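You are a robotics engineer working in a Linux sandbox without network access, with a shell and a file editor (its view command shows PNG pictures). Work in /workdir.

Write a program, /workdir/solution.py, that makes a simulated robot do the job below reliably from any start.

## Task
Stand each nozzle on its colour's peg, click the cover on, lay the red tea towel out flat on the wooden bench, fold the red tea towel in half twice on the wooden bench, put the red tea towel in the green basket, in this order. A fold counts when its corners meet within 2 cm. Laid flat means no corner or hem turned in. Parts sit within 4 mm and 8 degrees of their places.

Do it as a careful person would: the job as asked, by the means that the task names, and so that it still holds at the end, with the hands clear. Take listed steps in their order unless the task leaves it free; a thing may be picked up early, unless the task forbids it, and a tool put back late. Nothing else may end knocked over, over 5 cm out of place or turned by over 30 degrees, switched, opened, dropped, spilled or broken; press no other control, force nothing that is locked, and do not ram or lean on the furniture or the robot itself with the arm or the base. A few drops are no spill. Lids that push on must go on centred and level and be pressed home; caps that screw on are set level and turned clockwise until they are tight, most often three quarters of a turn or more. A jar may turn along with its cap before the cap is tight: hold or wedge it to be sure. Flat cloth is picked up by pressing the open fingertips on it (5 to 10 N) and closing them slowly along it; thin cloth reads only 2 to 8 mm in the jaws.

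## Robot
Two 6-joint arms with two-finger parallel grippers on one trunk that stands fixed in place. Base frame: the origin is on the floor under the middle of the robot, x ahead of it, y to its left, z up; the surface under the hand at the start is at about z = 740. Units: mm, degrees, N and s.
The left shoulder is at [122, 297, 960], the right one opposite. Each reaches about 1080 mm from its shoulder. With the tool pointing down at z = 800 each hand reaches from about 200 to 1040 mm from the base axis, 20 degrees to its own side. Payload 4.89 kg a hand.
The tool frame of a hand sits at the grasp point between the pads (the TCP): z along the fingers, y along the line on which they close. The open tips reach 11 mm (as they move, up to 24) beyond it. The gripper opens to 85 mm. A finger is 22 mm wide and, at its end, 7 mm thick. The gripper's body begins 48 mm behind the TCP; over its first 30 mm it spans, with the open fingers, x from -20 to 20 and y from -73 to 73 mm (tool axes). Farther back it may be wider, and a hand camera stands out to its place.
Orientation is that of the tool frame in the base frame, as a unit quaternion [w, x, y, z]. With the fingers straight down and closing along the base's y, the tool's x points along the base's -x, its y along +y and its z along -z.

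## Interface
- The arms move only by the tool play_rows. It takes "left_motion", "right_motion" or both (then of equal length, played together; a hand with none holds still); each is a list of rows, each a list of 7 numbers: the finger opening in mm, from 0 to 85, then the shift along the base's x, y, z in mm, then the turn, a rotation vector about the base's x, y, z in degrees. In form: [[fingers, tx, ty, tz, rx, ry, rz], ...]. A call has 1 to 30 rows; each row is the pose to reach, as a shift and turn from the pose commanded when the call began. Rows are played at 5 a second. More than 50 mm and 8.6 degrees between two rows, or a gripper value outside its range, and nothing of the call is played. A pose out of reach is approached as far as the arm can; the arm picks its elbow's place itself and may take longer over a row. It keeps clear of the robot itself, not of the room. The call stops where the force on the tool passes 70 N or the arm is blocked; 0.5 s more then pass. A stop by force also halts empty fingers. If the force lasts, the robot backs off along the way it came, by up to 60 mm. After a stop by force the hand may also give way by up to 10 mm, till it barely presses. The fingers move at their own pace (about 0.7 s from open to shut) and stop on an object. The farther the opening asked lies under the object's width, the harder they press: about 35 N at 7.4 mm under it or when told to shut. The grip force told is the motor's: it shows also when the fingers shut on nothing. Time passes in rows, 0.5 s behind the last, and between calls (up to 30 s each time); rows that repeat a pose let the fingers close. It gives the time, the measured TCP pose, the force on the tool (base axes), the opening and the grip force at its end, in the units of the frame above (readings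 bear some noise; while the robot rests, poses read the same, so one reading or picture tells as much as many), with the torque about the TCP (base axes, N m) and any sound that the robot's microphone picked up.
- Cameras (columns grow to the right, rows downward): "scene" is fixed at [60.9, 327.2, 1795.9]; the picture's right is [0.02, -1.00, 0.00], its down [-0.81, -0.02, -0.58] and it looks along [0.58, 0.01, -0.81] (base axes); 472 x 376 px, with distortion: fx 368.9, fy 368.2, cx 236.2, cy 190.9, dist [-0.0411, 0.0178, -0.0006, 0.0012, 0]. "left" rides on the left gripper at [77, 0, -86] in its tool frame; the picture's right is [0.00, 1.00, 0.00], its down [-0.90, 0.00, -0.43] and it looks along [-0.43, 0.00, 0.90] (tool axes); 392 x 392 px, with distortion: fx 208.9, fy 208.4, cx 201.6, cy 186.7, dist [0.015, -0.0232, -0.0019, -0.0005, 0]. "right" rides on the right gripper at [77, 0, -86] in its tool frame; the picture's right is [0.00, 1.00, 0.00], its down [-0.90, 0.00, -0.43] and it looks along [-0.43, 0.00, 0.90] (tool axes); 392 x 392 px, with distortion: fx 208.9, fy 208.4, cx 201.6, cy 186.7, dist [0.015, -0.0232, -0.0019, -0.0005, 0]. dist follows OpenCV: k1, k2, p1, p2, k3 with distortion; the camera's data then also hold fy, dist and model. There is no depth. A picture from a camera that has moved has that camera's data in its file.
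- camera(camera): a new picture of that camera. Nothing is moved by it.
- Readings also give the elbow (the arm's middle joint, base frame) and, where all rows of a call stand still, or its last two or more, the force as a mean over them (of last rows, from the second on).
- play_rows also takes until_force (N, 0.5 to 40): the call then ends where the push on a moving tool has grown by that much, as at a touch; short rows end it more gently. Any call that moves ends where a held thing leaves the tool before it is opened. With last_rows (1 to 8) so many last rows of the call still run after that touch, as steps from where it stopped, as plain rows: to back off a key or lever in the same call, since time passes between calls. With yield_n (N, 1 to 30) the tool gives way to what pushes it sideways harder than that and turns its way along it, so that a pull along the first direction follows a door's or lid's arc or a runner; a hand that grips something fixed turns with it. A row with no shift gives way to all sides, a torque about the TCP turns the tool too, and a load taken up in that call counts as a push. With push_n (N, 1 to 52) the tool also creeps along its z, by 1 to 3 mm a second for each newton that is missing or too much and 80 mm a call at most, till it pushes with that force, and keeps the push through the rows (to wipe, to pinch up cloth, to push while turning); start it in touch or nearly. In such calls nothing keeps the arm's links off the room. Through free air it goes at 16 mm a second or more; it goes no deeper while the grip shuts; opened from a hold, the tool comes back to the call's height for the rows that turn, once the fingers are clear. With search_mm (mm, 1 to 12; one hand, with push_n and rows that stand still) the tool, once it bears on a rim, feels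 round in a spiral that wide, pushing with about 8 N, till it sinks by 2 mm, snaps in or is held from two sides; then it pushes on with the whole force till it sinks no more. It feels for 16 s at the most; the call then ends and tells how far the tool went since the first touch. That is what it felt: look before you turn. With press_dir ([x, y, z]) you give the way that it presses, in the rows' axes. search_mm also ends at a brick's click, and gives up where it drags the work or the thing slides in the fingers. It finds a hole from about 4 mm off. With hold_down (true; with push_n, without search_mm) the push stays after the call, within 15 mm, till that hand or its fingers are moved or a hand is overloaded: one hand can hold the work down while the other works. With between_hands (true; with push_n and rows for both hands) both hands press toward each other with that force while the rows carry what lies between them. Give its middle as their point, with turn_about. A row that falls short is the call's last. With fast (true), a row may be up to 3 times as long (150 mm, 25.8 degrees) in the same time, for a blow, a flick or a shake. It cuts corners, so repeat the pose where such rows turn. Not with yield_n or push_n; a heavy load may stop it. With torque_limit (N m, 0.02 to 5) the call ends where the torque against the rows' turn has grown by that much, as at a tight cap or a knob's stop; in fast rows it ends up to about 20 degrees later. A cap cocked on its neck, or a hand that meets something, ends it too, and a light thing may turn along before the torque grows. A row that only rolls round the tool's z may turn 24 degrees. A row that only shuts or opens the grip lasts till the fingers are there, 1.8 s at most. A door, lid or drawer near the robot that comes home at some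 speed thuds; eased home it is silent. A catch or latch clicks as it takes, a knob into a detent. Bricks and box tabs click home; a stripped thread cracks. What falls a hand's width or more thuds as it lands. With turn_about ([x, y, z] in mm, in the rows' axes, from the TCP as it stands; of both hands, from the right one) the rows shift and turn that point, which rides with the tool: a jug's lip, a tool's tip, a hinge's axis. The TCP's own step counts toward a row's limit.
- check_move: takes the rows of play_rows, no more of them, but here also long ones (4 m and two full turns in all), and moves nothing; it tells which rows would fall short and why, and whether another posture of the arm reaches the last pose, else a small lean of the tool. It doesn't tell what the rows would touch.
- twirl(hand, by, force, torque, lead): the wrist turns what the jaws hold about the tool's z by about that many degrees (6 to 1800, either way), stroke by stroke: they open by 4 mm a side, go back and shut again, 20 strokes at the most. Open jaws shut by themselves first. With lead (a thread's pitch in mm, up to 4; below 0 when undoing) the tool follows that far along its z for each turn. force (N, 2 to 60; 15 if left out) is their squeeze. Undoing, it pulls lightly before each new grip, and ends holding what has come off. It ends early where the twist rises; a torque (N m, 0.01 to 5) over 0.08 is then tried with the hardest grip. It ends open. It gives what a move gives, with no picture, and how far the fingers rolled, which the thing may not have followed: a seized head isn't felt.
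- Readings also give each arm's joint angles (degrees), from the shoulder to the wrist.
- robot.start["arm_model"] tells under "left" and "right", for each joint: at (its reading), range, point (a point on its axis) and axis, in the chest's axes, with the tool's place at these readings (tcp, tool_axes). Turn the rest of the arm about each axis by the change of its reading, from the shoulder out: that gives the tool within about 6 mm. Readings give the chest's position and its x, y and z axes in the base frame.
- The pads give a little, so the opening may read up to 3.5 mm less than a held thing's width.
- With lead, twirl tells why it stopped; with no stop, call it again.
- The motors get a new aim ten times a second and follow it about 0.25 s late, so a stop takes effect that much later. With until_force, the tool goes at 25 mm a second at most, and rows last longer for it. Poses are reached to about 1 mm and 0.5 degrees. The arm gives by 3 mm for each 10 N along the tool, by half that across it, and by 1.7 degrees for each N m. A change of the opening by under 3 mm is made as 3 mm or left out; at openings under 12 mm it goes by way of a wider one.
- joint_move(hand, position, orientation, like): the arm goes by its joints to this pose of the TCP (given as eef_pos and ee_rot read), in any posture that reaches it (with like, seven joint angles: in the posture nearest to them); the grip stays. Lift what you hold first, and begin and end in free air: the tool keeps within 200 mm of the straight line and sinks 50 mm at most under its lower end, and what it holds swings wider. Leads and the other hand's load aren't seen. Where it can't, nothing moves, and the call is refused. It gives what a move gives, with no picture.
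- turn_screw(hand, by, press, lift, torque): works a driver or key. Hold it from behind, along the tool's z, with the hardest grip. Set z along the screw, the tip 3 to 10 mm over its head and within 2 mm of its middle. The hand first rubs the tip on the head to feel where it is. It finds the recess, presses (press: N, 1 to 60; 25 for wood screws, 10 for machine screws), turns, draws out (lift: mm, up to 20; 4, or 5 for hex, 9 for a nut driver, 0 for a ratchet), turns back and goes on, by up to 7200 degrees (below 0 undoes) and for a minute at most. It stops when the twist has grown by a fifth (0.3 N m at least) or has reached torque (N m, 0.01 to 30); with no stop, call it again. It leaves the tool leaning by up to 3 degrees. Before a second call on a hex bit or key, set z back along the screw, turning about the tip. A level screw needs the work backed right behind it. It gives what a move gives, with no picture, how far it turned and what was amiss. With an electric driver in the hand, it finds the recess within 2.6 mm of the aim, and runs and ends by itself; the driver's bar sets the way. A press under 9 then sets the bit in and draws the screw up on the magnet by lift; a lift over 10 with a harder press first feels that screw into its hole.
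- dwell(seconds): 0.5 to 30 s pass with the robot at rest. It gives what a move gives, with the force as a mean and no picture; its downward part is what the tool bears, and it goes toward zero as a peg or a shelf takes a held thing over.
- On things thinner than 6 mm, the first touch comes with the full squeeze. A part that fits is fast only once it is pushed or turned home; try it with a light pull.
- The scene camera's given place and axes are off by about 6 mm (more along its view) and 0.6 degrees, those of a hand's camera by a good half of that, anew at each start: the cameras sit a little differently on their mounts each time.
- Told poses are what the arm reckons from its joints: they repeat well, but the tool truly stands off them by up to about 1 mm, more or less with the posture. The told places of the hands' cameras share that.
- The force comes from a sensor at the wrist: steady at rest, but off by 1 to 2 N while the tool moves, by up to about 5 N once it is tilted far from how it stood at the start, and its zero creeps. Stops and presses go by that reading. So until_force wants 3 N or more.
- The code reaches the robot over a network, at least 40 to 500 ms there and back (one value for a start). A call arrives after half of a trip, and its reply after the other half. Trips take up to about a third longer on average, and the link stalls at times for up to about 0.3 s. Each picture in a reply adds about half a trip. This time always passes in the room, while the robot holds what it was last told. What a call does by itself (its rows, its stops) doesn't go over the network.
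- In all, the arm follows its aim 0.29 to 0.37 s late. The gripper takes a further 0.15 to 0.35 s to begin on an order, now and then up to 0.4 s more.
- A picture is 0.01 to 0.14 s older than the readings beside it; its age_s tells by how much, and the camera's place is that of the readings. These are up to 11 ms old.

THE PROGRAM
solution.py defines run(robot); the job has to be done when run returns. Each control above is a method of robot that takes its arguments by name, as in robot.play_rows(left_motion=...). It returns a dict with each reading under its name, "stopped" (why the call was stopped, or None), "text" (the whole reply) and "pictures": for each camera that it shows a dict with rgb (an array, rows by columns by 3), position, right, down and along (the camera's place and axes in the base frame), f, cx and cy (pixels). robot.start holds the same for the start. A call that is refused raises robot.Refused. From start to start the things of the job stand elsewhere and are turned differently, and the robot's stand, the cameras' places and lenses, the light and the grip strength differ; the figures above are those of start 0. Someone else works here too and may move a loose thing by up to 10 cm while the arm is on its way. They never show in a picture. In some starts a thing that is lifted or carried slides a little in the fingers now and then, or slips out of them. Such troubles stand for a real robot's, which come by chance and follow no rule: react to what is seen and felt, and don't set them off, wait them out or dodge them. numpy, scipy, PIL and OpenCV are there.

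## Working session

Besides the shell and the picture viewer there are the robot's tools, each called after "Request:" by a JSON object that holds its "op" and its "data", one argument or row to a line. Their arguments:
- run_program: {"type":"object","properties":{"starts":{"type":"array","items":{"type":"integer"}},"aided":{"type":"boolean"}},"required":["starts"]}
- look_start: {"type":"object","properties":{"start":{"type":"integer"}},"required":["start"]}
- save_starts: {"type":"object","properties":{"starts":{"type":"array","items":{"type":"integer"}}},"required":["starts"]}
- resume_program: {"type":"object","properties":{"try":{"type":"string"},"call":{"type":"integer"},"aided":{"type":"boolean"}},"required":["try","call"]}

Start 0 reads:
clock: 0.0
left_eef_pos: [449.8, 466.8, 1063.6]
left_ee_rot: [0.0, 0.0, 1.0, 0.0]
left_force: [0.0, 0.0, 0.0]
left_moment: [0.0, 0.0, 0.0]
left_finger_gap: 85.0
left_gripper_force: 0.0
left_joint angles: [-26.8, -16.2, 0.0, 115.4, 99.2, 90.0, -26.8]
left_elbow: [-41.9, 360.1, 1368.0]
right_eef_pos: [596.0, -105.7, 1038.3]
right_ee_rot: [0.001, 0.002, 1.0, 0.0]
right_force: [0.0, 0.0, 0.0]
right_moment: [0.0, 0.0, 0.0]
right_finger_gap: 85.0
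right_gripper_force: 0.0
right_joint angles: [17.9, 17.0, 0.0, 85.7, 102.8, 90.0, 18.1]
right_elbow: [176.0, -375.1, 1365.9]
chest position: [-0.1, 0.1, 960.0]
chest axes: [[1.0, 0.0, 0.0], [0.0, 1.0, 0.0], [0.0, 0.0, 1.0]]
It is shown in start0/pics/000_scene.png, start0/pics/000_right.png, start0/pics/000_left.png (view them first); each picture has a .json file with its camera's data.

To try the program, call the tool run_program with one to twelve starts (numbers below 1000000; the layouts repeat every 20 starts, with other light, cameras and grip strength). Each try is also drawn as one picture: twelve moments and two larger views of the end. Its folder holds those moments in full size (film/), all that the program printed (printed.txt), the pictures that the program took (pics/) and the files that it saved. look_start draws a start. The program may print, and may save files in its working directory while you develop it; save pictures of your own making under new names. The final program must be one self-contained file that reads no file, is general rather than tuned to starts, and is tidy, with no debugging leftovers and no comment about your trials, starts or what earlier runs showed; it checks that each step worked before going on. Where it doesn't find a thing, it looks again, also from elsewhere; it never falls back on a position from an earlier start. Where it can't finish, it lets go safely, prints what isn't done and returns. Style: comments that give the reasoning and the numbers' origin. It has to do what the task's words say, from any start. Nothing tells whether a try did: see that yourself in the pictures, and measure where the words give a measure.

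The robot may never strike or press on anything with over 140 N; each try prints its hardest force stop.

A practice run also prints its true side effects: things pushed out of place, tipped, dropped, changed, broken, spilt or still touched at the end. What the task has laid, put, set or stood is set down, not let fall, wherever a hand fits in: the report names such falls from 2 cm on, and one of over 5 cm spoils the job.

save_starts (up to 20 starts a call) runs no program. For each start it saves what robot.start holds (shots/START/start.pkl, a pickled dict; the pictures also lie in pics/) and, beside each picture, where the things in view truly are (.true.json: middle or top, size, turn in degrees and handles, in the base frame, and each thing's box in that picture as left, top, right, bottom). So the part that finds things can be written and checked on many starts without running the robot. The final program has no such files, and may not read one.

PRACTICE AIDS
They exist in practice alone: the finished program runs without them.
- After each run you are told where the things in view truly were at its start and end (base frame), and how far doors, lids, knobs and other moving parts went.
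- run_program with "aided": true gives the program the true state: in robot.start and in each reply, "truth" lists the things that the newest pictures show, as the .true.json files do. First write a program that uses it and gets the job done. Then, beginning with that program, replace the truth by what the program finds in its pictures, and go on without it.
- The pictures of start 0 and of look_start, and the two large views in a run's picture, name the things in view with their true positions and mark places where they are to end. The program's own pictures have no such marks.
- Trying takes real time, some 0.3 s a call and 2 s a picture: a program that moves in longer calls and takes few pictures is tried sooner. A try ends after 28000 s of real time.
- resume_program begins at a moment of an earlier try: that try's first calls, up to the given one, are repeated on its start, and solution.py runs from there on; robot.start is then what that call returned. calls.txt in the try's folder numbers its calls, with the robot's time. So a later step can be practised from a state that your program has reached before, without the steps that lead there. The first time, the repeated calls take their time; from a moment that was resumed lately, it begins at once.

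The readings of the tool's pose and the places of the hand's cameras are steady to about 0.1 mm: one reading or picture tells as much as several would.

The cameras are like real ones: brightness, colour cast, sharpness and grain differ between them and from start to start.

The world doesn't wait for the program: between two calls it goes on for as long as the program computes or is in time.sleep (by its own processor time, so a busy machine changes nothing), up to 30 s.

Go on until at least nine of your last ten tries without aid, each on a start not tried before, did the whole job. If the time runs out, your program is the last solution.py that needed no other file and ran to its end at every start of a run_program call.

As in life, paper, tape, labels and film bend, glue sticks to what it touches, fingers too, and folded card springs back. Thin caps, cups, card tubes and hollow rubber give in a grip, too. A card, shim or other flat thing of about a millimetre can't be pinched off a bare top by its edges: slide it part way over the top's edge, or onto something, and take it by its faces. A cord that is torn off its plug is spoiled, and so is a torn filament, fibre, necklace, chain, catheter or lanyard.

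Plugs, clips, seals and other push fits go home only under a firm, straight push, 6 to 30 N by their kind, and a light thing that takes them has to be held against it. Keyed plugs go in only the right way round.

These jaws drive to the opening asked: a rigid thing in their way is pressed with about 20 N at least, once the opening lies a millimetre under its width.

```bash
cd /workdir; ls -laR . | head -50; cat start0/pics/*.json; nproc; free -g; python3 -c "import cv2, scipy, numpy; print(cv2.__version__, scipy.__version__, numpy.__version__)"
```

```text
.:
total 16
drwxr-xr-x  4 agent agent 4096 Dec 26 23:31 .
drwxr-xr-x 22 root  root  4096 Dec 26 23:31 ..
drwxr-xr-x  2 agent agent 4096 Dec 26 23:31 pics
drwxr-xr-x  3 agent agent 4096 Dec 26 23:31 start0

./pics:
total 8
drwxr-xr-x 2 agent agent 4096 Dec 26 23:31 .
drwxr-xr-x 4 agent agent 4096 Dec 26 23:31 ..

./start0:
total 12
drwxr-xr-x 3 agent agent 4096 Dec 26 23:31 .
drwxr-xr-x 4 agent agent 4096 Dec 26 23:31 ..
drwxr-xr-x 2 agent agent 4096 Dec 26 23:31 pics

./start0/pics:
total 772
drwxr-xr-x 2 agent agent   4096 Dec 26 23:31 .
drwxr-xr-x 3 agent agent   4096 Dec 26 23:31 ..
-rw-r--r-- 1 agent agent    272 Jan  1  1970 000_left.json
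-rw-r--r-- 1 agent agent 263302 Jan  1  1970 000_left.png
-rw-r--r-- 1 agent agent    272 Jan  1  1970 000_right.json
-rw-r--r-- 1 agent agent 210738 Jan  1  1970 000_right.png
-rw-r--r-- 1 agent agent    274 Jan  1  1970 000_scene.json
-rw-r--r-- 1 agent agent 287971 Jan  1  1970 000_scene.png
{"position": [373.8, 466.5, 1149.6], "right": [0.0005, 1.0, 0.0016], "down": [0.9029, -0.0011, 0.4298], "along": [0.4298, 0.0014, -0.9029], "f": 208.9, "cx": 201.6, "cy": 186.7, "fy": 208.4, "dist": [0.015, -0.0232, -0.0019, -0.0005, 0], "model": "radial", "age_s": 0.041}{"position": [519.2, -105.2, 1124.9], "right": [0.0034, 1.0, 0.0011], "down": [0.9024, -0.0035, 0.431], "along": [0.431, -0.0004, -0.9024], "f": 208.9, "cx": 201.6, "cy": 186.7, "fy": 208.4, "dist": [0.015, -0.0232, -0.0019, -0.0005, 0], "model": "radial", "age_s": 0.026}{"position": [60.9, 327.2, 1795.9], "right": [0.0208, -0.9998, 0.0], "down": [-0.8136, -0.0169, -0.5812], "along": [0.5811, 0.0121, -0.8138], "f": 368.9, "cx": 236.2, "cy": 190.9, "fy": 368.2, "dist": [-0.0411, 0.0178, -0.0006, 0.0012, 0], "model": "radial", "age_s": 0.058}2
               total        used        free      shared  buff/cache   available
Mem:               3           0           3           0           0           3
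Swap:              0           0           0
4.12.0 1.16.1 2.3.5
```

View /workdir/start0/pics/000_scene.png

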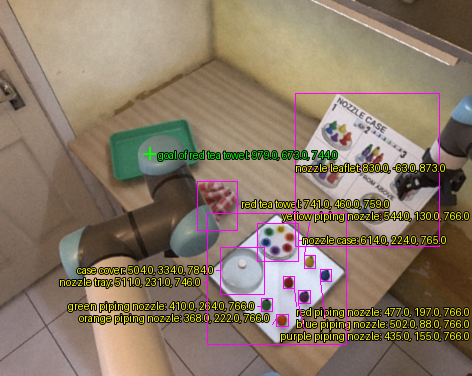

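View /workdir/start0/pics/000_right.png

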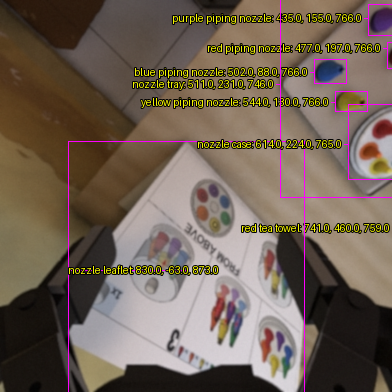

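View /workdir/start0/pics/000_left.png

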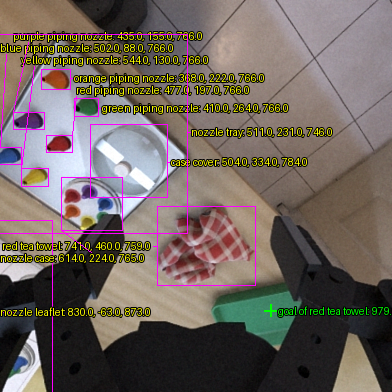

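Request:
{"op": "save_starts", "data": {
  "starts": [0,1,2,3,4,5,6,7,8,9,10,11,12,13,14,15,16,17,18,19]
}}

```text
shots/0: start.pkl, pics/000_scene.true.json, pics/000_right.true.json, pics/000_left.true.json
shots/1: start.pkl, pics/000_scene.true.json, pics/000_right.true.json, pics/000_left.true.json
shots/2: start.pkl, pics/000_scene.true.json, pics/000_right.true.json, pics/000_left.true.json
shots/3: start.pkl, pics/000_scene.true.json, pics/000_right.true.json, pics/000_left.true.json
shots/4: start.pkl, pics/000_scene.true.json, pics/000_right.true.json, pics/000_left.true.json
shots/5: start.pkl, pics/000_scene.true.json, pics/000_right.true.json, pics/000_left.true.json
shots/6: start.pkl, pics/000_scene.true.json, pics/000_right.true.json, pics/000_left.true.json
shots/7: start.pkl, pics/000_scene.true.json, pics/000_right.true.json, pics/000_left.true.json
shots/8: start.pkl, pics/000_scene.true.json, pics/000_right.true.json, pics/000_left.true.json
shots/9: start.pkl, pics/000_scene.true.json, pics/000_right.true.json, pics/000_left.true.json
shots/10: start.pkl, pics/000_scene.true.json, pics/000_right.true.json, pics/000_left.true.json
shots/11: start.pkl, pics/000_scene.true.json, pics/000_right.true.json, pics/000_left.true.json
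shots/12: start.pkl, pics/000_scene.true.json, pics/000_right.true.json, pics/000_left.true.json
shots/13: start.pkl, pics/000_scene.true.json, pics/000_right.true.json, pics/000_left.true.json
shots/14: start.pkl, pics/000_scene.true.json, pics/000_right.true.json, pics/000_left.true.json
shots/15: start.pkl, pics/000_scene.true.json, pics/000_right.true.json, pics/000_left.true.json
shots/16: start.pkl, pics/000_scene.true.json, pics/000_right.true.json, pics/000_left.true.json
shots/17: start.pkl, pics/000_scene.true.json, pics/000_right.true.json, pics/000_left.true.json
shots/18: start.pkl, pics/000_scene.true.json, pics/000_right.true.json, pics/000_left.true.json
shots/19: start.pkl, pics/000_scene.true.json, pics/000_right.true.json, pics/000_left.true.json
```

```bash
cd /workdir; ls -la shots/0 shots/0/pics; cat shots/0/pics/000_scene.true.json; python3 -c "
import pickle
d=pickle.load(open('shots/0/start.pkl','rb'))
for k,v in d.items():
    if k=='pictures':
        for c,p in v.items(): print(c,{a:(b if a!='rgb' else b.shape) for a,b in p.items()})
    else: print(k,repr(v))
"
```

```text
shots/0:
total 1440
drwxr-xr-x  3 agent agent    4096 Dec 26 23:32 .
drwxr-xr-x 22 agent agent    4096 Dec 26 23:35 ..
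drwxr-xr-x  2 agent agent    4096 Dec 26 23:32 pics
-rw-r--r--  1 agent agent 1459344 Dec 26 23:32 start.pkl

shots/0/pics:
total 760
drwxr-xr-x 2 agent agent   4096 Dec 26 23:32 .
drwxr-xr-x 3 agent agent   4096 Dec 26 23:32 ..
-rw-r--r-- 1 agent agent    272 Jan  1  1970 000_left.json
-rw-r--r-- 1 agent agent 259087 Jan  1  1970 000_left.png
-rw-r--r-- 1 agent agent   2306 Jan  1  1970 000_left.true.json
-rw-r--r-- 1 agent agent    272 Jan  1  1970 000_right.json
-rw-r--r-- 1 agent agent 199677 Jan  1  1970 000_right.png
-rw-r--r-- 1 agent agent   2229 Jan  1  1970 000_right.true.json
-rw-r--r-- 1 agent agent    274 Jan  1  1970 000_scene.json
-rw-r--r-- 1 agent agent 281564 Jan  1  1970 000_scene.png
-rw-r--r-- 1 agent agent   2324 Jan  1  1970 000_scene.true.json
{"time_s": 0.0, "things": [{"name": "red piping nozzle", "centre": [477.0, 197.0, 766.0], "size": [31.0, 31.0, 44.0], "yaw": -135.0, "tilt": 0, "foot_top_z": [744.0, 788.0], "box": [283, 276, 294, 288]}, {"name": "orange piping nozzle", "centre": [368.0, 222.0, 766.0], "size": [31.0, 31.0, 44.0], "yaw": -135.0, "tilt": 0, "foot_top_z": [744.0, 788.0], "box": [276, 314, 288, 326]}, {"name": "yellow piping nozzle", "centre": [544.0, 130.0, 766.0], "size": [31.0, 31.0, 44.0], "yaw": -135.0, "tilt": 0, "foot_top_z": [744.0, 788.0], "box": [304, 255, 315, 268]}, {"name": "green piping nozzle", "centre": [410.0, 264.0, 766.0], "size": [31.0, 31.0, 44.0], "yaw": -135.0, "tilt": 0, "foot_top_z": [744.0, 788.0], "box": [261, 298, 272, 311]}, {"name": "blue piping nozzle", "centre": [502.0, 88.0, 766.0], "size": [31.0, 31.0, 44.0], "yaw": -135.0, "tilt": 0, "foot_top_z": [744.0, 788.0], "box": [320, 269, 331, 281]}, {"name": "purple piping nozzle", "centre": [435.0, 155.0, 766.0], "size": [31.0, 31.0, 44.0], "yaw": -135.0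, "tilt": 0, "foot_top_z": [744.0, 788.0], "box": [298, 290, 310, 303]}, {"name": "case cover", "centre": [504.0, 334.0, 784.0], "size": [130.0, 130.0, 81.0], "yaw": -135.0, "tilt": 0, "foot_top_z": [744.0, 825.0], "box": [220, 247, 264, 294]}, {"name": "red tea towel", "centre": [741.0, 460.0, 759.0], "corners": [[775.0, 358.0, 756.0], [851.0, 420.0, 741.0], [749.0, 606.0, 741.0], [620.0, 506.0, 757.0]], "top_z": 800.0, "own_corners": [[838.0, 461.0, 741.0], [822.0, 387.0, 741.0], [622.0, 502.0, 741.0], [749.0, 606.0, 741.0]], "lies_open": 0.26, "box": [197, 181, 237, 230]}, {"name": "wooden bench", "top": [890.0, 327.0, 740.0], "size": [1190.0, 790.0], "yaw": -135.0}, {"name": "towel basket", "top": [979.0, 673.0, 744.0], "size": [208.0, 278.0], "yaw": -162.0}, {"name": "nozzle leaflet", "centre": [830.0, -63.0, 873.0], "size": [420.0, 193.0, 265.0], "yaw": -139.0, "tilt": 0, "foot_top_z": [740.0, 1005.0], "box": [295, 93, 439, 246]}, {"name": "nozzle tray", "centre": [511.0, 231.0, 746.0], "size": [290.0, 310.0, 13.0], "yaw": -135.0, "tilt": 0, "foot_top_z": [740.0, 753.0], "box": [207, 213, 346, 344]}, {"name": "nozzle case", "centre": [614.0, 224.0, 765.0], "size": [130.0, 130.0, 42.0], "yaw": -135.0, "tilt": 0, "foot_top_z": [744.0, 786.0], "box": [257, 223, 298, 261]}]}stopped None
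text 'clock: 0.0\nleft_eef_pos: [449.8, 466.8, 1063.6]\nleft_ee_rot: [0.0, 0.0, 1.0, 0.0]\nleft_force: [0.0, 0.0, 0.0]\nleft_moment: [0.0, 0.0, 0.0]\nleft_finger_gap: 85.0\nleft_gripper_force: 0.0\nleft_joint angles: [-26.8, -16.2, 0.0, 115.4, 99.2, 90.0, -26.8]\nleft_elbow: [-41.9, 360.1, 1368.0]\nright_eef_pos: [596.0, -105.7, 1038.3]\nright_ee_rot: [0.001, 0.002, 1.0, 0.0]\nright_force: [0.0, 0.0, 0.0]\nright_moment: [0.0, 0.0, 0.0]\nright_finger_gap: 85.0\nright_gripper_force: 0.0\nright_joint angles: [17.9, 17.0, 0.0, 85.7, 102.8, 90.0, 18.1]\nright_elbow: [176.0, -375.1, 1365.9]\nchest position: [-0.1, 0.1, 960.0]\nchest axes: [[1.0, 0.0, 0.0], [0.0, 1.0, 0.0], [0.0, 0.0, 1.0]]'
clock 0.0
left_eef_pos [449.8, 466.8, 1063.6]
left_ee_rot [0.0, 0.0, 1.0, 0.0]
left_force [0.0, 0.0, 0.0]
left_moment [0.0, 0.0, 0.0]
left_finger_gap 85.0
left_gripper_force 0.0
left_joint angles [-26.8, -16.2, 0.0, 115.4, 99.2, 90.0, -26.8]
left_elbow [-41.9, 360.1, 1368.0]
right_eef_pos [596.0, -105.7, 1038.3]
right_ee_rot [0.001, 0.002, 1.0, 0.0]
right_force [0.0, 0.0, 0.0]
right_moment [0.0, 0.0, 0.0]
right_finger_gap 85.0
right_gripper_force 0.0
right_joint angles [17.9, 17.0, 0.0, 85.7, 102.8, 90.0, 18.1]
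right_elbow [176.0, -375.1, 1365.9]
chest position [-0.1, 0.1, 960.0]
chest axes [[1.0, 0.0, 0.0], [0.0, 1.0, 0.0], [0.0, 0.0, 1.0]]
scene {'position': array([  60.9,  327.2, 1795.9]), 'right': array([ 0.0208, -0.9998,  0.    ]), 'down': array([-0.8136, -0.0169, -0.5812]), 'along': array([ 0.5811,  0.0121, -0.8138]), 'f': 368.9, 'cx': 236.2, 'cy': 190.9, 'fy': 368.2, 'dist': array([-0.0411,  0.0178, -0.0006,  0.0012,  0.    ]), 'model': 'radial', 'age_s': 0.058, 'rgb': (376, 472, 3)}
right {'position': array([ 519.2, -105.2, 1124.9]), 'right': array([0.0034, 1.    , 0.0011]), 'down': array([ 0.9024, -0.0035,  0.431 ]), 'along': array([ 4.310e-01, -4.000e-04, -9.024e-01]), 'f': 208.9, 'cx': 201.6, 'cy': 186.7, 'fy': 208.4, 'dist': array([ 0.015 , -0.0232, -0.0019, -0.0005,  0.    ]), 'model': 'radial', 'age_s': 0.026, 'rgb': (392, 392, 3)}
left {'position': array([ 373.8,  466.5, 1149.6]), 'right': array([5.0e-04, 1.0e+00, 1.6e-03]), 'down': array([ 0.9029, -0.0011,  0.4298]), 'along': array([ 0.4298,  0.0014, -0.9029]), 'f': 208.9, 'cx': 201.6, 'cy': 186.7, 'fy': 208.4, 'dist': array([ 0.015 , -0.0232, -0.0019, -0.0005,  0.    ]), 'model': 'radial', 'age_s': 0.041, 'rgb': (392, 392, 3)}
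arm_model {'left': {'at': [-26.77, -16.16, 0.0, 115.37, 99.23, 90.03, -26.81], 'range': [[-170.0, 170.0], [-95.0, 112.0], [0.0, 0.0], [2.0, 164.0], [-66.0, 273.0], [-170.0, 170.0], [-175.0, 175.0]], 'point': [[60.0, 420.0, 0.0], [122.2, 296.8, 0.0], [122.2, 296.8, 0.0], [-42.4, 360.5, 408.2], [303.0, 534.8, 345.5], [360.3, 421.4, 345.5], [449.5, 466.5, 245.5]], 'axis': [[0.0, 0.0, -1.0], [-0.4505, 0.8928, 0.0], [0.0, 0.0, 0.0], [-0.4505, 0.8928, 0.0], [0.4505, -0.8928, 0.0], [0.8928, 0.4505, 0.0003], [-0.0001, -0.0005, 1.0]], 'slides': [False, False, False, False, False, False, False], 'tcp': [449.6, 466.6, 103.5], 'tool_axes': [[-1.0, 0.0006, -0.0001], [0.0006, 1.0, 0.0006], [0.0001, 0.0005, -1.0]]}, 'right': {'at': [17.94, 16.99, 0.0, 85.74, 102.78, 90.01, 18.14], 'range': [[-170.0, 170.0], [-95.0, 112.0], [0.0, 0.0], [2.0, 164.0], [-66.0, 273.0], [-170.0, 170.0], [-175.0, 175.0]], 'point': [[60.0, -420.0, 0.0], [17.5, -288.7, 0.0], [17.5, -288.7, 0.0], [176.0, -375.1, 406.5], [539.7, -257.3, 320.1], [500.6, -136.5, 320.1], [595.9, -105.7, 220.2]], 'axis': [[0.0, 0.0, 1.0], [-0.308, 0.9514, 0.0], [0.0, 0.0, 0.0], [-0.308, 0.9514, 0.0], [0.308, -0.9514, 0.0], [-0.9514, -0.308, -0.0009], [0.001, 0.0001, -1.0]], 'slides': [False, False, False, False, False, False, False], 'tcp': [596.0, -105.7, 78.2], 'tool_axes': [[-1.0, 0.0035, -0.001], [0.0035, 1.0, 0.0001], [0.001, 0.0001, -1.0]]}}
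```

```bash
cd /workdir; mkdir -p tmp; python3 -c "
import pickle,json,numpy as np,cv2
ims=[]
for s in range(20):
    d=pickle.load(open(f'shots/{s}/start.pkl','rb'))
    im=d['pictures']['scene']['rgb'][:,:,::-1].copy()
    im=cv2.resize(im,(472,376))
    cv2.putText(im,str(s),(5,25),0,0.8,(0,0,255),2)
    ims.append(im)
    T={}
    for c in ['scene','left','right']:
        for t in json.load(open(f'shots/{s}/pics/000_{c}.true.json'))['things']: T[t['name']]=t
    print('---',s,d['left_eef_pos'],d['right_eef_pos'],d['pictures']['scene']['position'],d['pictures']['scene']['along'],d['pictures']['scene']['f'],d['pictures']['scene']['rgb'].shape,d['pictures']['left']['f'],d['pictures']['left']['rgb'].shape)
    for n,t in T.items():
        if 'piping' in n: print('   ',n[:6],t['centre'],end='')
    print()
    for n,t in T.items():
        if 'piping' not in n: print('   ',n,{k:v for k,v in t.items() if k not in('name','box','corners','tilt')})
for k in range(2):
    rows=[np.hstack(ims[k*12+i*3:k*12+i*3+3]+[np.zeros_like(ims[0])]*(3-len(ims[k*12+i*3:k*12+i*3+3]))) for i in range(4) if k*12+i*3<20]
    cv2.imwrite(f'tmp/scenes{k}.png',np.vstack(rows))
"
```

```text
--- 0 [449.8, 466.8, 1063.6] [596.0, -105.7, 1038.3] [  60.9  327.2 1795.9] [ 0.5811  0.0121 -0.8138] 368.9 (376, 472, 3) 208.9 (392, 392, 3)
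    red pi [477.0, 197.0, 766.0]    orange [368.0, 222.0, 766.0]    yellow [544.0, 130.0, 766.0]    green  [410.0, 264.0, 766.0]    blue p [502.0, 88.0, 766.0]    purple [435.0, 155.0, 766.0]
    case cover {'centre': [504.0, 334.0, 784.0], 'size': [130.0, 130.0, 81.0], 'yaw': -135.0, 'foot_top_z': [744.0, 825.0]}
    red tea towel {'centre': [741.0, 460.0, 759.0], 'top_z': 800.0, 'own_corners': [[838.0, 461.0, 741.0], [822.0, 387.0, 741.0], [622.0, 502.0, 741.0], [749.0, 606.0, 741.0]], 'lies_open': 0.26}
    wooden bench {'top': [890.0, 327.0, 740.0], 'size': [1190.0, 790.0], 'yaw': -135.0}
    towel basket {'top': [979.0, 673.0, 744.0], 'size': [208.0, 278.0], 'yaw': -162.0}
    nozzle leaflet {'centre': [830.0, -63.0, 873.0], 'size': [420.0, 193.0, 265.0], 'yaw': -139.0, 'foot_top_z': [740.0, 1005.0]}
    nozzle tray {'centre': [511.0, 231.0, 746.0], 'size': [290.0, 310.0, 13.0], 'yaw': -135.0, 'foot_top_z': [740.0, 753.0]}
    nozzle case {'centre': [614.0, 224.0, 765.0], 'size': [130.0, 130.0, 42.0], 'yaw': -135.0, 'foot_top_z': [744.0, 786.0]}
--- 1 [644.5, 433.4, 1049.4] [557.0, -63.1, 1085.2] [-227.7   86.3 1115.4] [ 0.9408  0.0671 -0.3323] 431.2 (376, 472, 3) 208.9 (392, 392, 3)
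    red pi [548.0, 127.0, 766.0]    orange [438.0, 151.0, 766.0]    yellow [615.0, 59.0, 766.0]    green  [481.0, 194.0, 766.0]    blue p [573.0, 17.0, 766.0]    purple [506.0, 84.0, 766.0]
    case cover {'centre': [575.0, 264.0, 784.0], 'size': [130.0, 130.0, 81.0], 'yaw': -135.0, 'foot_top_z': [744.0, 825.0]}
    red tea towel {'centre': [812.0, 389.0, 759.0], 'top_z': 800.0, 'own_corners': [[909.0, 390.0, 741.0], [893.0, 317.0, 741.0], [693.0, 431.0, 741.0], [820.0, 535.0, 741.0]], 'lies_open': 0.26}
    wooden bench {'top': [960.0, 256.0, 740.0], 'size': [1190.0, 790.0], 'yaw': -135.0}
    towel basket {'top': [1059.0, 611.0, 744.0], 'size': [208.0, 278.0], 'yaw': -147.0}
    nozzle case {'centre': [685.0, 153.0, 765.0], 'size': [130.0, 130.0, 42.0], 'yaw': -135.0, 'foot_top_z': [744.0, 786.0]}
    nozzle tray {'centre': [582.0, 161.0, 746.0], 'size': [290.0, 310.0, 13.0], 'yaw': -135.0, 'foot_top_z': [740.0, 753.0]}
--- 2 [359.7, 526.8, 991.1] [466.3, 82.8, 1014.7] [ 711.7  819.1 2058.8] [ 0.0955 -0.1935 -0.9764] 361.1 (376, 472, 3) 208.9 (392, 392, 3)
    red pi [477.0, 339.0, 766.0]    orange [368.0, 363.0, 766.0]    yellow [544.0, 272.0, 766.0]    green  [410.0, 406.0, 766.0]    blue p [502.0, 229.0, 766.0]    purple [435.0, 296.0, 766.0]
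    case cover {'centre': [504.0, 476.0, 784.0], 'size': [130.0, 130.0, 81.0], 'yaw': -135.0, 'foot_top_z': [744.0, 825.0]}
    red tea towel {'centre': [741.0, 601.0, 759.0], 'top_z': 800.0, 'own_corners': [[838.0, 602.0, 741.0], [822.0, 529.0, 741.0], [622.0, 643.0, 741.0], [749.0, 747.0, 741.0]], 'lies_open': 0.26}
    wooden bench {'top': [890.0, 468.0, 740.0], 'size': [1190.0, 790.0], 'yaw': -135.0}
    towel basket {'top': [915.0, 792.0, 744.0], 'size': [208.0, 278.0], 'yaw': -145.0}
    nozzle tray {'centre': [511.0, 373.0, 746.0], 'size': [290.0, 310.0, 13.0], 'yaw': -135.0, 'foot_top_z': [740.0, 753.0]}
    nozzle case {'centre': [614.0, 366.0, 765.0], 'size': [130.0, 130.0, 42.0], 'yaw': -135.0, 'foot_top_z': [744.0, 786.0]}
    nozzle leaflet {'centre': [868.0, 74.0, 873.0], 'size': [420.0, 193.0, 265.0], 'yaw': -138.0, 'foot_top_z': [740.0, 1005.0]}
--- 3 [569.9, 562.3, 1093.4] [558.4, -51.8, 1005.3] [ 404.4  480.9 2009.3] [ 0.3006 -0.0672 -0.9514] 311.8 (376, 472, 3) 208.9 (392, 392, 3)
    red pi [477.0, 197.0, 766.0]    orange [368.0, 222.0, 766.0]    yellow [544.0, 130.0, 766.0]    green  [410.0, 264.0, 766.0]    blue p [502.0, 88.0, 766.0]    purple [435.0, 155.0, 766.0]
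    case cover {'centre': [504.0, 334.0, 784.0], 'size': [130.0, 130.0, 81.0], 'yaw': -135.0, 'foot_top_z': [744.0, 825.0]}
    red tea towel {'centre': [741.0, 460.0, 759.0], 'top_z': 800.0, 'own_corners': [[838.0, 461.0, 741.0], [822.0, 387.0, 741.0], [622.0, 502.0, 741.0], [749.0, 606.0, 741.0]], 'lies_open': 0.26}
    wooden bench {'top': [890.0, 327.0, 740.0], 'size': [1190.0, 790.0], 'yaw': -135.0}
    towel basket {'top': [1032.0, 706.0, 744.0], 'size': [208.0, 278.0], 'yaw': -139.0}
    nozzle leaflet {'centre': [855.0, -64.0, 873.0], 'size': [420.0, 193.0, 265.0], 'yaw': -138.0, 'foot_top_z': [740.0, 1005.0]}
    nozzle case {'centre': [614.0, 224.0, 765.0], 'size': [130.0, 130.0, 42.0], 'yaw': -135.0, 'foot_top_z': [744.0, 786.0]}
    nozzle tray {'centre': [511.0, 231.0, 746.0], 'size': [290.0, 310.0, 13.0], 'yaw': -135.0, 'foot_top_z': [740.0, 753.0]}
--- 4 [493.1, 481.7, 1011.9] [560.3, -12.8, 1023.0] [ 103.1  321.1 1832.6] [ 0.5441  0.0574 -0.837 ] 376.3 (376, 472, 3) 208.9 (392, 392, 3)
    red pi [477.0, 197.0, 766.0]    orange [368.0, 222.0, 766.0]    yellow [544.0, 130.0, 766.0]    green  [410.0, 264.0, 766.0]    blue p [502.0, 88.0, 766.0]    purple [435.0, 155.0, 766.0]
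    case cover {'centre': [504.0, 334.0, 784.0], 'size': [130.0, 130.0, 81.0], 'yaw': -135.0, 'foot_top_z': [744.0, 825.0]}
    red tea towel {'centre': [741.0, 460.0, 759.0], 'top_z': 800.0, 'own_corners': [[838.0, 461.0, 741.0], [822.0, 387.0, 741.0], [622.0, 502.0, 741.0], [749.0, 606.0, 741.0]], 'lies_open': 0.26}
    wooden bench {'top': [890.0, 327.0, 740.0], 'size': [1190.0, 790.0], 'yaw': -135.0}
    towel basket {'top': [1017.0, 717.0, 744.0], 'size': [208.0, 278.0], 'yaw': -127.0}
    nozzle leaflet {'centre': [805.0, -74.0, 873.0], 'size': [420.0, 193.0, 265.0], 'yaw': -140.0, 'foot_top_z': [740.0, 1005.0]}
    nozzle case {'centre': [614.0, 224.0, 765.0], 'size': [130.0, 130.0, 42.0], 'yaw': -135.0, 'foot_top_z': [744.0, 786.0]}
    nozzle tray {'centre': [511.0, 231.0, 746.0], 'size': [290.0, 310.0, 13.0], 'yaw': -135.0, 'foot_top_z': [740.0, 753.0]}
--- 5 [623.2, 378.1, 1015.4] [613.1, -184.4, 1085.8] [ 514.2  469.  2022.7] [ 0.2338 -0.1941 -0.9527] 426.4 (376, 472, 3) 208.9 (392, 392, 3)
    red pi [513.0, 91.0, 766.0]    orange [403.0, 116.0, 766.0]    yellow [580.0, 24.0, 766.0]    green  [445.0, 158.0, 766.0]    blue p [537.0, -18.0, 766.0]    purple [470.0, 49.0, 766.0]
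    case cover {'centre': [540.0, 228.0, 784.0], 'size': [130.0, 130.0, 81.0], 'yaw': -135.0, 'foot_top_z': [744.0, 825.0]}
    red tea towel {'centre': [777.0, 354.0, 759.0], 'top_z': 800.0, 'own_corners': [[874.0, 355.0, 741.0], [857.0, 281.0, 741.0], [657.0, 396.0, 741.0], [785.0, 500.0, 741.0]], 'lies_open': 0.26}
    wooden bench {'top': [925.0, 221.0, 740.0], 'size': [1190.0, 790.0], 'yaw': -135.0}
    towel basket {'top': [989.0, 544.0, 744.0], 'size': [208.0, 278.0], 'yaw': -133.0}
    nozzle case {'centre': [650.0, 118.0, 765.0], 'size': [130.0, 130.0, 42.0], 'yaw': -135.0, 'foot_top_z': [744.0, 786.0]}
    nozzle tray {'centre': [547.0, 125.0, 746.0], 'size': [290.0, 310.0, 13.0], 'yaw': -135.0, 'foot_top_z': [740.0, 753.0]}
    nozzle leaflet {'centre': [896.0, -212.0, 873.0], 'size': [420.0, 193.0, 265.0], 'yaw': -135.0, 'foot_top_z': [740.0, 1005.0]}
--- 6 [552.5, 406.8, 1086.1] [559.6, -31.8, 1076.2] [ 274.   553.4 2331.8] [ 0.3212 -0.1234 -0.9389] 426.7 (376, 472, 3) 208.9 (392, 392, 3)
    red pi [477.0, 197.0, 766.0]    orange [368.0, 222.0, 766.0]    yellow [544.0, 130.0, 766.0]    green  [410.0, 264.0, 766.0]    blue p [502.0, 88.0, 766.0]    purple [435.0, 155.0, 766.0]
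    case cover {'centre': [504.0, 334.0, 784.0], 'size': [130.0, 130.0, 81.0], 'yaw': -135.0, 'foot_top_z': [744.0, 825.0]}
    red tea towel {'centre': [741.0, 460.0, 759.0], 'top_z': 800.0, 'own_corners': [[838.0, 461.0, 741.0], [822.0, 387.0, 741.0], [622.0, 502.0, 741.0], [749.0, 606.0, 741.0]], 'lies_open': 0.26}
    wooden bench {'top': [890.0, 327.0, 740.0], 'size': [1190.0, 790.0], 'yaw': -135.0}
    towel basket {'top': [938.0, 671.0, 744.0], 'size': [208.0, 278.0], 'yaw': -139.0}
    nozzle case {'centre': [614.0, 224.0, 765.0], 'size': [130.0, 130.0, 42.0], 'yaw': -135.0, 'foot_top_z': [744.0, 786.0]}
    nozzle tray {'centre': [511.0, 231.0, 746.0], 'size': [290.0, 310.0, 13.0], 'yaw': -135.0, 'foot_top_z': [740.0, 753.0]}
    nozzle leaflet {'centre': [866.0, -12.0, 873.0], 'size': [420.0, 193.0, 265.0], 'yaw': -133.0, 'foot_top_z': [740.0, 1005.0]}
--- 7 [601.6, 465.3, 1013.2] [553.3, -92.4, 1030.9] [   8.4  126.2 1715. ] [ 0.5634  0.1552 -0.8115] 308.4 (376, 472, 3) 208.9 (392, 392, 3)
    red pi [477.0, 197.0, 766.0]    orange [368.0, 222.0, 766.0]    yellow [544.0, 130.0, 766.0]    green  [410.0, 264.0, 766.0]    blue p [502.0, 88.0, 766.0]    purple [435.0, 155.0, 766.0]
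    case cover {'centre': [504.0, 334.0, 784.0], 'size': [130.0, 130.0, 81.0], 'yaw': -135.0, 'foot_top_z': [744.0, 825.0]}
    red tea towel {'centre': [741.0, 460.0, 759.0], 'top_z': 800.0, 'own_corners': [[838.0, 461.0, 741.0], [822.0, 387.0, 741.0], [622.0, 502.0, 741.0], [749.0, 606.0, 741.0]], 'lies_open': 0.26}
    wooden bench {'top': [890.0, 327.0, 740.0], 'size': [1190.0, 790.0], 'yaw': -135.0}
    towel basket {'top': [1022.0, 699.0, 744.0], 'size': [208.0, 278.0], 'yaw': -125.0}
    nozzle leaflet {'centre': [813.0, -76.0, 873.0], 'size': [420.0, 193.0, 265.0], 'yaw': -140.0, 'foot_top_z': [740.0, 1005.0]}
    nozzle case {'centre': [614.0, 224.0, 765.0], 'size': [130.0, 130.0, 42.0], 'yaw': -135.0, 'foot_top_z': [744.0, 786.0]}
    nozzle tray {'centre': [511.0, 231.0, 746.0], 'size': [290.0, 310.0, 13.0], 'yaw': -135.0, 'foot_top_z': [740.0, 753.0]}
--- 8 [468.7, 379.1, 1006.0] [553.1, -89.0, 1060.9] [ -24.5  284.6 2185.2] [ 0.5189  0.0535 -0.8532] 461.9 (376, 472, 3) 208.9 (392, 392, 3)
    red pi [477.0, 197.0, 766.0]    orange [368.0, 222.0, 766.0]    yellow [544.0, 130.0, 766.0]    green  [410.0, 264.0, 766.0]    blue p [502.0, 88.0, 766.0]    purple [435.0, 155.0, 766.0]
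    case cover {'centre': [504.0, 334.0, 784.0], 'size': [130.0, 130.0, 81.0], 'yaw': -135.0, 'foot_top_z': [744.0, 825.0]}
    red tea towel {'centre': [741.0, 460.0, 759.0], 'top_z': 800.0, 'own_corners': [[838.0, 461.0, 741.0], [822.0, 387.0, 741.0], [622.0, 502.0, 741.0], [749.0, 606.0, 741.0]], 'lies_open': 0.26}
    wooden bench {'top': [890.0, 327.0, 740.0], 'size': [1190.0, 790.0], 'yaw': -135.0}
    towel basket {'top': [940.0, 684.0, 744.0], 'size': [208.0, 278.0], 'yaw': -127.0}
    nozzle tray {'centre': [511.0, 231.0, 746.0], 'size': [290.0, 310.0, 13.0], 'yaw': -135.0, 'foot_top_z': [740.0, 753.0]}
    nozzle case {'centre': [614.0, 224.0, 765.0], 'size': [130.0, 130.0, 42.0], 'yaw': -135.0, 'foot_top_z': [744.0, 786.0]}
    nozzle leaflet {'centre': [889.0, -61.0, 873.0], 'size': [420.0, 193.0, 265.0], 'yaw': -137.0, 'foot_top_z': [740.0, 1005.0]}
--- 9 [563.4, 420.4, 1031.4] [600.6, -99.3, 1029.4] [ 439.7  475.2 2024.2] [ 0.2784 -0.0686 -0.958 ] 313.0 (376, 472, 3) 208.9 (392, 392, 3)
    red pi [477.0, 197.0, 766.0]    orange [368.0, 222.0, 766.0]    yellow [544.0, 130.0, 766.0]    green  [410.0, 264.0, 766.0]    blue p [502.0, 88.0, 766.0]    purple [435.0, 155.0, 766.0]
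    case cover {'centre': [504.0, 334.0, 784.0], 'size': [130.0, 130.0, 81.0], 'yaw': -135.0, 'foot_top_z': [744.0, 825.0]}
    red tea towel {'centre': [741.0, 460.0, 759.0], 'top_z': 800.0, 'own_corners': [[838.0, 461.0, 741.0], [822.0, 387.0, 741.0], [622.0, 502.0, 741.0], [749.0, 606.0, 741.0]], 'lies_open': 0.26}
    wooden bench {'top': [890.0, 327.0, 740.0], 'size': [1190.0, 790.0], 'yaw': -135.0}
    towel basket {'top': [987.0, 697.0, 744.0], 'size': [208.0, 278.0], 'yaw': -111.0}
    nozzle leaflet {'centre': [840.0, -81.0, 873.0], 'size': [420.0, 193.0, 265.0], 'yaw': -138.0, 'foot_top_z': [740.0, 1005.0]}
    nozzle case {'centre': [614.0, 224.0, 765.0], 'size': [130.0, 130.0, 42.0], 'yaw': -135.0, 'foot_top_z': [744.0, 786.0]}
    nozzle tray {'centre': [511.0, 231.0, 746.0], 'size': [290.0, 310.0, 13.0], 'yaw': -135.0, 'foot_top_z': [740.0, 753.0]}
--- 10 [530.7, 408.3, 1033.1] [555.1, -78.0, 1009.7] [ 401.1  440.5 2022.2] [ 0.2951 -0.061  -0.9535] 310.4 (376, 472, 3) 208.9 (392, 392, 3)
    red pi [477.0, 197.0, 766.0]    orange [368.0, 222.0, 766.0]    yellow [544.0, 130.0, 766.0]    green  [410.0, 264.0, 766.0]    blue p [502.0, 88.0, 766.0]    purple [435.0, 155.0, 766.0]
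    case cover {'centre': [504.0, 334.0, 784.0], 'size': [130.0, 130.0, 81.0], 'yaw': -135.0, 'foot_top_z': [744.0, 825.0]}
    red tea towel {'centre': [741.0, 460.0, 759.0], 'top_z': 800.0, 'own_corners': [[838.0, 461.0, 741.0], [822.0, 387.0, 741.0], [622.0, 502.0, 741.0], [749.0, 606.0, 741.0]], 'lies_open': 0.26}
    wooden bench {'top': [890.0, 327.0, 740.0], 'size': [1190.0, 790.0], 'yaw': -135.0}
    towel basket {'top': [1013.0, 692.0, 744.0], 'size': [208.0, 278.0], 'yaw': -152.0}
    nozzle leaflet {'centre': [800.0, -91.0, 873.0], 'size': [420.0, 193.0, 265.0], 'yaw': -127.0, 'foot_top_z': [740.0, 1005.0]}
    nozzle tray {'centre': [511.0, 231.0, 746.0], 'size': [290.0, 310.0, 13.0], 'yaw': -135.0, 'foot_top_z': [740.0, 753.0]}
    nozzle case {'centre': [614.0, 224.0, 765.0], 'size': [130.0, 130.0, 42.0], 'yaw': -135.0, 'foot_top_z': [744.0, 786.0]}
--- 11 [480.9, 400.6, 1082.0] [557.1, -60.7, 1067.6] [ 877.1  810.6 2032.4] [ 0.0884 -0.3013 -0.9494] 346.8 (376, 472, 3) 208.9 (392, 392, 3)
    red pi [583.0, 233.0, 766.0]    orange [474.0, 257.0, 766.0]    yellow [651.0, 165.0, 766.0]    green  [516.0, 300.0, 766.0]    blue p [608.0, 123.0, 766.0]    purple [541.0, 190.0, 766.0]
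    case cover {'centre': [610.0, 370.0, 784.0], 'size': [130.0, 130.0, 81.0], 'yaw': -135.0, 'foot_top_z': [744.0, 825.0]}
    red tea towel {'centre': [846.0, 495.0, 759.0], 'top_z': 800.0, 'own_corners': [[944.0, 497.0, 741.0], [928.0, 422.0, 741.0], [731.0, 543.0, 741.0], [847.0, 643.0, 741.0]], 'lies_open': 0.26}
    wooden bench {'top': [996.0, 362.0, 740.0], 'size': [1190.0, 790.0], 'yaw': -135.0}
    towel basket {'top': [1039.0, 665.0, 744.0], 'size': [208.0, 278.0], 'yaw': -111.0}
    nozzle tray {'centre': [617.0, 267.0, 746.0], 'size': [290.0, 310.0, 13.0], 'yaw': -135.0, 'foot_top_z': [740.0, 753.0]}
    nozzle case {'centre': [721.0, 260.0, 765.0], 'size': [130.0, 130.0, 42.0], 'yaw': -135.0, 'foot_top_z': [744.0, 786.0]}
--- 12 [470.5, 443.9, 989.4] [556.8, -64.0, 1062.7] [-866.3 -183.2 1615.9] [ 0.8619  0.2291 -0.4524] 480.6 (376, 472, 3) 208.9 (392, 392, 3)
    red pi [477.0, 197.0, 766.0]    orange [368.0, 222.0, 766.0]    yellow [544.0, 130.0, 766.0]    green  [410.0, 264.0, 766.0]    blue p [502.0, 88.0, 766.0]    purple [435.0, 155.0, 766.0]
    case cover {'centre': [504.0, 334.0, 784.0], 'size': [130.0, 130.0, 81.0], 'yaw': -135.0, 'foot_top_z': [744.0, 825.0]}
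    red tea towel {'centre': [741.0, 460.0, 759.0], 'top_z': 800.0, 'own_corners': [[838.0, 461.0, 741.0], [822.0, 387.0, 741.0], [622.0, 502.0, 741.0], [749.0, 606.0, 741.0]], 'lies_open': 0.26}
    wooden bench {'top': [890.0, 327.0, 740.0], 'size': [1190.0, 790.0], 'yaw': -135.0}
    towel basket {'top': [997.0, 671.0, 744.0], 'size': [208.0, 278.0], 'yaw': -123.0}
    nozzle tray {'centre': [511.0, 231.0, 746.0], 'size': [290.0, 310.0, 13.0], 'yaw': -135.0, 'foot_top_z': [740.0, 753.0]}
    nozzle case {'centre': [614.0, 224.0, 765.0], 'size': [130.0, 130.0, 42.0], 'yaw': -135.0, 'foot_top_z': [744.0, 786.0]}
    nozzle leaflet {'centre': [838.0, -126.0, 873.0], 'size': [420.0, 193.0, 265.0], 'yaw': -134.0, 'foot_top_z': [740.0, 1005.0]}
--- 13 [491.9, 549.0, 1073.4] [560.2, -14.3, 986.3] [ 603.   655.2 2055. ] [ 0.1861 -0.1624 -0.969 ] 413.7 (376, 472, 3) 208.9 (392, 392, 3)
    red pi [513.0, 303.0, 766.0]    orange [403.0, 328.0, 766.0]    yellow [580.0, 236.0, 766.0]    green  [445.0, 371.0, 766.0]    blue p [537.0, 194.0, 766.0]    purple [470.0, 261.0, 766.0]
    case cover {'centre': [540.0, 441.0, 784.0], 'size': [130.0, 130.0, 81.0], 'yaw': -135.0, 'foot_top_z': [744.0, 825.0]}
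    red tea towel {'centre': [777.0, 566.0, 759.0], 'top_z': 800.0, 'own_corners': [[874.0, 567.0, 741.0], [857.0, 493.0, 741.0], [657.0, 608.0, 741.0], [785.0, 712.0, 741.0]], 'lies_open': 0.26}
    wooden bench {'top': [925.0, 433.0, 740.0], 'size': [1190.0, 790.0], 'yaw': -135.0}
    towel basket {'top': [1006.0, 792.0, 744.0], 'size': [208.0, 278.0], 'yaw': -139.0}
    nozzle leaflet {'centre': [853.0, 34.0, 873.0], 'size': [420.0, 193.0, 265.0], 'yaw': -138.0, 'foot_top_z': [740.0, 1005.0]}
    nozzle tray {'centre': [547.0, 337.0, 746.0], 'size': [290.0, 310.0, 13.0], 'yaw': -135.0, 'foot_top_z': [740.0, 753.0]}
    nozzle case {'centre': [650.0, 330.0, 765.0], 'size': [130.0, 130.0, 42.0], 'yaw': -135.0, 'foot_top_z': [744.0, 786.0]}
--- 14 [617.1, 439.6, 1047.1] [556.7, -64.8, 1002.6] [  39.2   48.3 1728. ] [ 0.5296  0.2013 -0.824 ] 322.0 (376, 472, 3) 208.9 (392, 392, 3)
    red pi [477.0, 197.0, 766.0]    orange [368.0, 222.0, 766.0]    yellow [544.0, 130.0, 766.0]    green  [410.0, 264.0, 766.0]    blue p [502.0, 88.0, 766.0]    purple [435.0, 155.0, 766.0]
    case cover {'centre': [504.0, 334.0, 784.0], 'size': [130.0, 130.0, 81.0], 'yaw': -135.0, 'foot_top_z': [744.0, 825.0]}
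    red tea towel {'centre': [741.0, 460.0, 759.0], 'top_z': 800.0, 'own_corners': [[838.0, 461.0, 741.0], [822.0, 387.0, 741.0], [622.0, 502.0, 741.0], [749.0, 606.0, 741.0]], 'lies_open': 0.26}
    wooden bench {'top': [890.0, 327.0, 740.0], 'size': [1190.0, 790.0], 'yaw': -135.0}
    nozzle leaflet {'centre': [855.0, -52.0, 873.0], 'size': [420.0, 193.0, 265.0], 'yaw': -141.0, 'foot_top_z': [740.0, 1005.0]}
    nozzle case {'centre': [614.0, 224.0, 765.0], 'size': [130.0, 130.0, 42.0], 'yaw': -135.0, 'foot_top_z': [744.0, 786.0]}
    nozzle tray {'centre': [511.0, 231.0, 746.0], 'size': [290.0, 310.0, 13.0], 'yaw': -135.0, 'foot_top_z': [740.0, 753.0]}
--- 15 [564.8, 462.7, 1002.6] [559.5, -33.6, 1034.9] [ 622.1  601.  2057.9] [ 0.1338 -0.1776 -0.975 ] 369.4 (376, 472, 3) 208.9 (392, 392, 3)
    red pi [477.0, 197.0, 766.0]    orange [368.0, 222.0, 766.0]    yellow [544.0, 130.0, 766.0]    green  [410.0, 264.0, 766.0]    blue p [502.0, 88.0, 766.0]    purple [435.0, 155.0, 766.0]
    case cover {'centre': [504.0, 334.0, 784.0], 'size': [130.0, 130.0, 81.0], 'yaw': -135.0, 'foot_top_z': [744.0, 825.0]}
    red tea towel {'centre': [741.0, 460.0, 759.0], 'top_z': 800.0, 'own_corners': [[838.0, 461.0, 741.0], [822.0, 387.0, 741.0], [622.0, 502.0, 741.0], [749.0, 606.0, 741.0]], 'lies_open': 0.26}
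    wooden bench {'top': [890.0, 327.0, 740.0], 'size': [1190.0, 790.0], 'yaw': -135.0}
    towel basket {'top': [959.0, 657.0, 744.0], 'size': [208.0, 278.0], 'yaw': -140.0}
    nozzle case {'centre': [614.0, 224.0, 765.0], 'size': [130.0, 130.0, 42.0], 'yaw': -135.0, 'foot_top_z': [744.0, 786.0]}
    nozzle tray {'centre': [511.0, 231.0, 746.0], 'size': [290.0, 310.0, 13.0], 'yaw': -135.0, 'foot_top_z': [740.0, 753.0]}
    nozzle leaflet {'centre': [835.0, -117.0, 873.0], 'size': [420.0, 193.0, 265.0], 'yaw': -133.0, 'foot_top_z': [740.0, 1005.0]}
--- 16 [483.1, 572.1, 1070.3] [559.0, -38.9, 1050.7] [ 562.4  592.6 2042.1] [ 0.2359 -0.1595 -0.9586] 405.9 (376, 472, 3) 208.9 (392, 392, 3)
    red pi [548.0, 268.0, 766.0]    orange [438.0, 293.0, 766.0]    yellow [615.0, 201.0, 766.0]    green  [481.0, 335.0, 766.0]    blue p [573.0, 158.0, 766.0]    purple [506.0, 226.0, 766.0]
    case cover {'centre': [575.0, 405.0, 784.0], 'size': [130.0, 130.0, 81.0], 'yaw': -135.0, 'foot_top_z': [744.0, 825.0]}
    red tea towel {'centre': [812.0, 530.0, 759.0], 'top_z': 800.0, 'own_corners': [[909.0, 532.0, 741.0], [893.0, 458.0, 741.0], [693.0, 573.0, 741.0], [820.0, 677.0, 741.0]], 'lies_open': 0.26}
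    wooden bench {'top': [960.0, 397.0, 740.0], 'size': [1190.0, 790.0], 'yaw': -135.0}
    towel basket {'top': [1008.0, 721.0, 744.0], 'size': [208.0, 278.0], 'yaw': -119.0}
    nozzle leaflet {'centre': [919.0, 23.0, 873.0], 'size': [420.0, 193.0, 265.0], 'yaw': -136.0, 'foot_top_z': [740.0, 1005.0]}
    nozzle tray {'centre': [582.0, 302.0, 746.0], 'size': [290.0, 310.0, 13.0], 'yaw': -135.0, 'foot_top_z': [740.0, 753.0]}
--- 17 [589.2, 457.7, 1038.6] [608.1, -106.4, 1011.6] [-124.9 -144.6 1380.8] [ 0.7281  0.3598 -0.5834] 379.6 (376, 472, 3) 208.9 (392, 392, 3)
    red pi [477.0, 197.0, 766.0]    orange [368.0, 222.0, 766.0]    yellow [544.0, 130.0, 766.0]    green  [410.0, 264.0, 766.0]    blue p [502.0, 88.0, 766.0]    purple [435.0, 155.0, 766.0]
    case cover {'centre': [504.0, 334.0, 784.0], 'size': [130.0, 130.0, 81.0], 'yaw': -135.0, 'foot_top_z': [744.0, 825.0]}
    red tea towel {'centre': [741.0, 460.0, 759.0], 'top_z': 800.0, 'own_corners': [[838.0, 461.0, 741.0], [822.0, 387.0, 741.0], [622.0, 502.0, 741.0], [749.0, 606.0, 741.0]], 'lies_open': 0.26}
    wooden bench {'top': [890.0, 327.0, 740.0], 'size': [1190.0, 790.0], 'yaw': -135.0}
    towel basket {'top': [955.0, 699.0, 744.0], 'size': [208.0, 278.0], 'yaw': -133.0}
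    nozzle leaflet {'centre': [824.0, -100.0, 873.0], 'size': [420.0, 193.0, 265.0], 'yaw': -134.0, 'foot_top_z': [740.0, 1005.0]}
    nozzle case {'centre': [614.0, 224.0, 765.0], 'size': [130.0, 130.0, 42.0], 'yaw': -135.0, 'foot_top_z': [744.0, 786.0]}
    nozzle tray {'centre': [511.0, 231.0, 746.0], 'size': [290.0, 310.0, 13.0], 'yaw': -135.0, 'foot_top_z': [740.0, 753.0]}
--- 18 [454.6, 429.5, 996.1] [557.5, -57.0, 1058.9] [ -22.3  277.6 1708.5] [ 0.6438  0.0625 -0.7626] 387.3 (376, 472, 3) 208.9 (392, 392, 3)
    red pi [477.0, 197.0, 766.0]    orange [368.0, 222.0, 766.0]    yellow [544.0, 130.0, 766.0]    green  [410.0, 264.0, 766.0]    blue p [502.0, 88.0, 766.0]    purple [435.0, 155.0, 766.0]
    case cover {'centre': [504.0, 334.0, 784.0], 'size': [130.0, 130.0, 81.0], 'yaw': -135.0, 'foot_top_z': [744.0, 825.0]}
    red tea towel {'centre': [741.0, 460.0, 759.0], 'top_z': 800.0, 'own_corners': [[838.0, 461.0, 741.0], [822.0, 387.0, 741.0], [622.0, 502.0, 741.0], [749.0, 606.0, 741.0]], 'lies_open': 0.26}
    wooden bench {'top': [890.0, 327.0, 740.0], 'size': [1190.0, 790.0], 'yaw': -135.0}
    towel basket {'top': [974.0, 676.0, 744.0], 'size': [208.0, 278.0], 'yaw': -159.0}
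    nozzle tray {'centre': [511.0, 231.0, 746.0], 'size': [290.0, 310.0, 13.0], 'yaw': -135.0, 'foot_top_z': [740.0, 753.0]}
    nozzle case {'centre': [614.0, 224.0, 765.0], 'size': [130.0, 130.0, 42.0], 'yaw': -135.0, 'foot_top_z': [744.0, 786.0]}
    nozzle leaflet {'centre': [891.0, -49.0, 873.0], 'size': [420.0, 193.0, 265.0], 'yaw': -139.0, 'foot_top_z': [740.0, 1005.0]}
--- 19 [491.2, 354.3, 1085.4] [677.6, -192.4, 1019.3] [ 179.9  100.1 1831.4] [ 0.4713  0.1189 -0.8739] 303.8 (376, 472, 3) 208.9 (392, 392, 3)
    red pi [548.0, 127.0, 766.0]    orange [438.0, 151.0, 766.0]    yellow [615.0, 59.0, 766.0]    green  [481.0, 194.0, 766.0]    blue p [573.0, 17.0, 766.0]    purple [506.0, 84.0, 766.0]
    case cover {'centre': [575.0, 264.0, 784.0], 'size': [130.0, 130.0, 81.0], 'yaw': -135.0, 'foot_top_z': [744.0, 825.0]}
    red tea towel {'centre': [812.0, 389.0, 759.0], 'top_z': 800.0, 'own_corners': [[909.0, 390.0, 741.0], [893.0, 317.0, 741.0], [693.0, 431.0, 741.0], [820.0, 535.0, 741.0]], 'lies_open': 0.26}
    wooden bench {'top': [960.0, 256.0, 740.0], 'size': [1190.0, 790.0], 'yaw': -135.0}
    towel basket {'top': [970.0, 573.0, 744.0], 'size': [208.0, 278.0], 'yaw': -129.0}
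    nozzle leaflet {'centre': [905.0, -156.0, 873.0], 'size': [420.0, 193.0, 265.0], 'yaw': -140.0, 'foot_top_z': [740.0, 1005.0]}
    nozzle tray {'centre': [582.0, 161.0, 746.0], 'size': [290.0, 310.0, 13.0], 'yaw': -135.0, 'foot_top_z': [740.0, 753.0]}
    nozzle case {'centre': [685.0, 153.0, 765.0], 'size': [130.0, 130.0, 42.0], 'yaw': -135.0, 'foot_top_z': [744.0, 786.0]}
```

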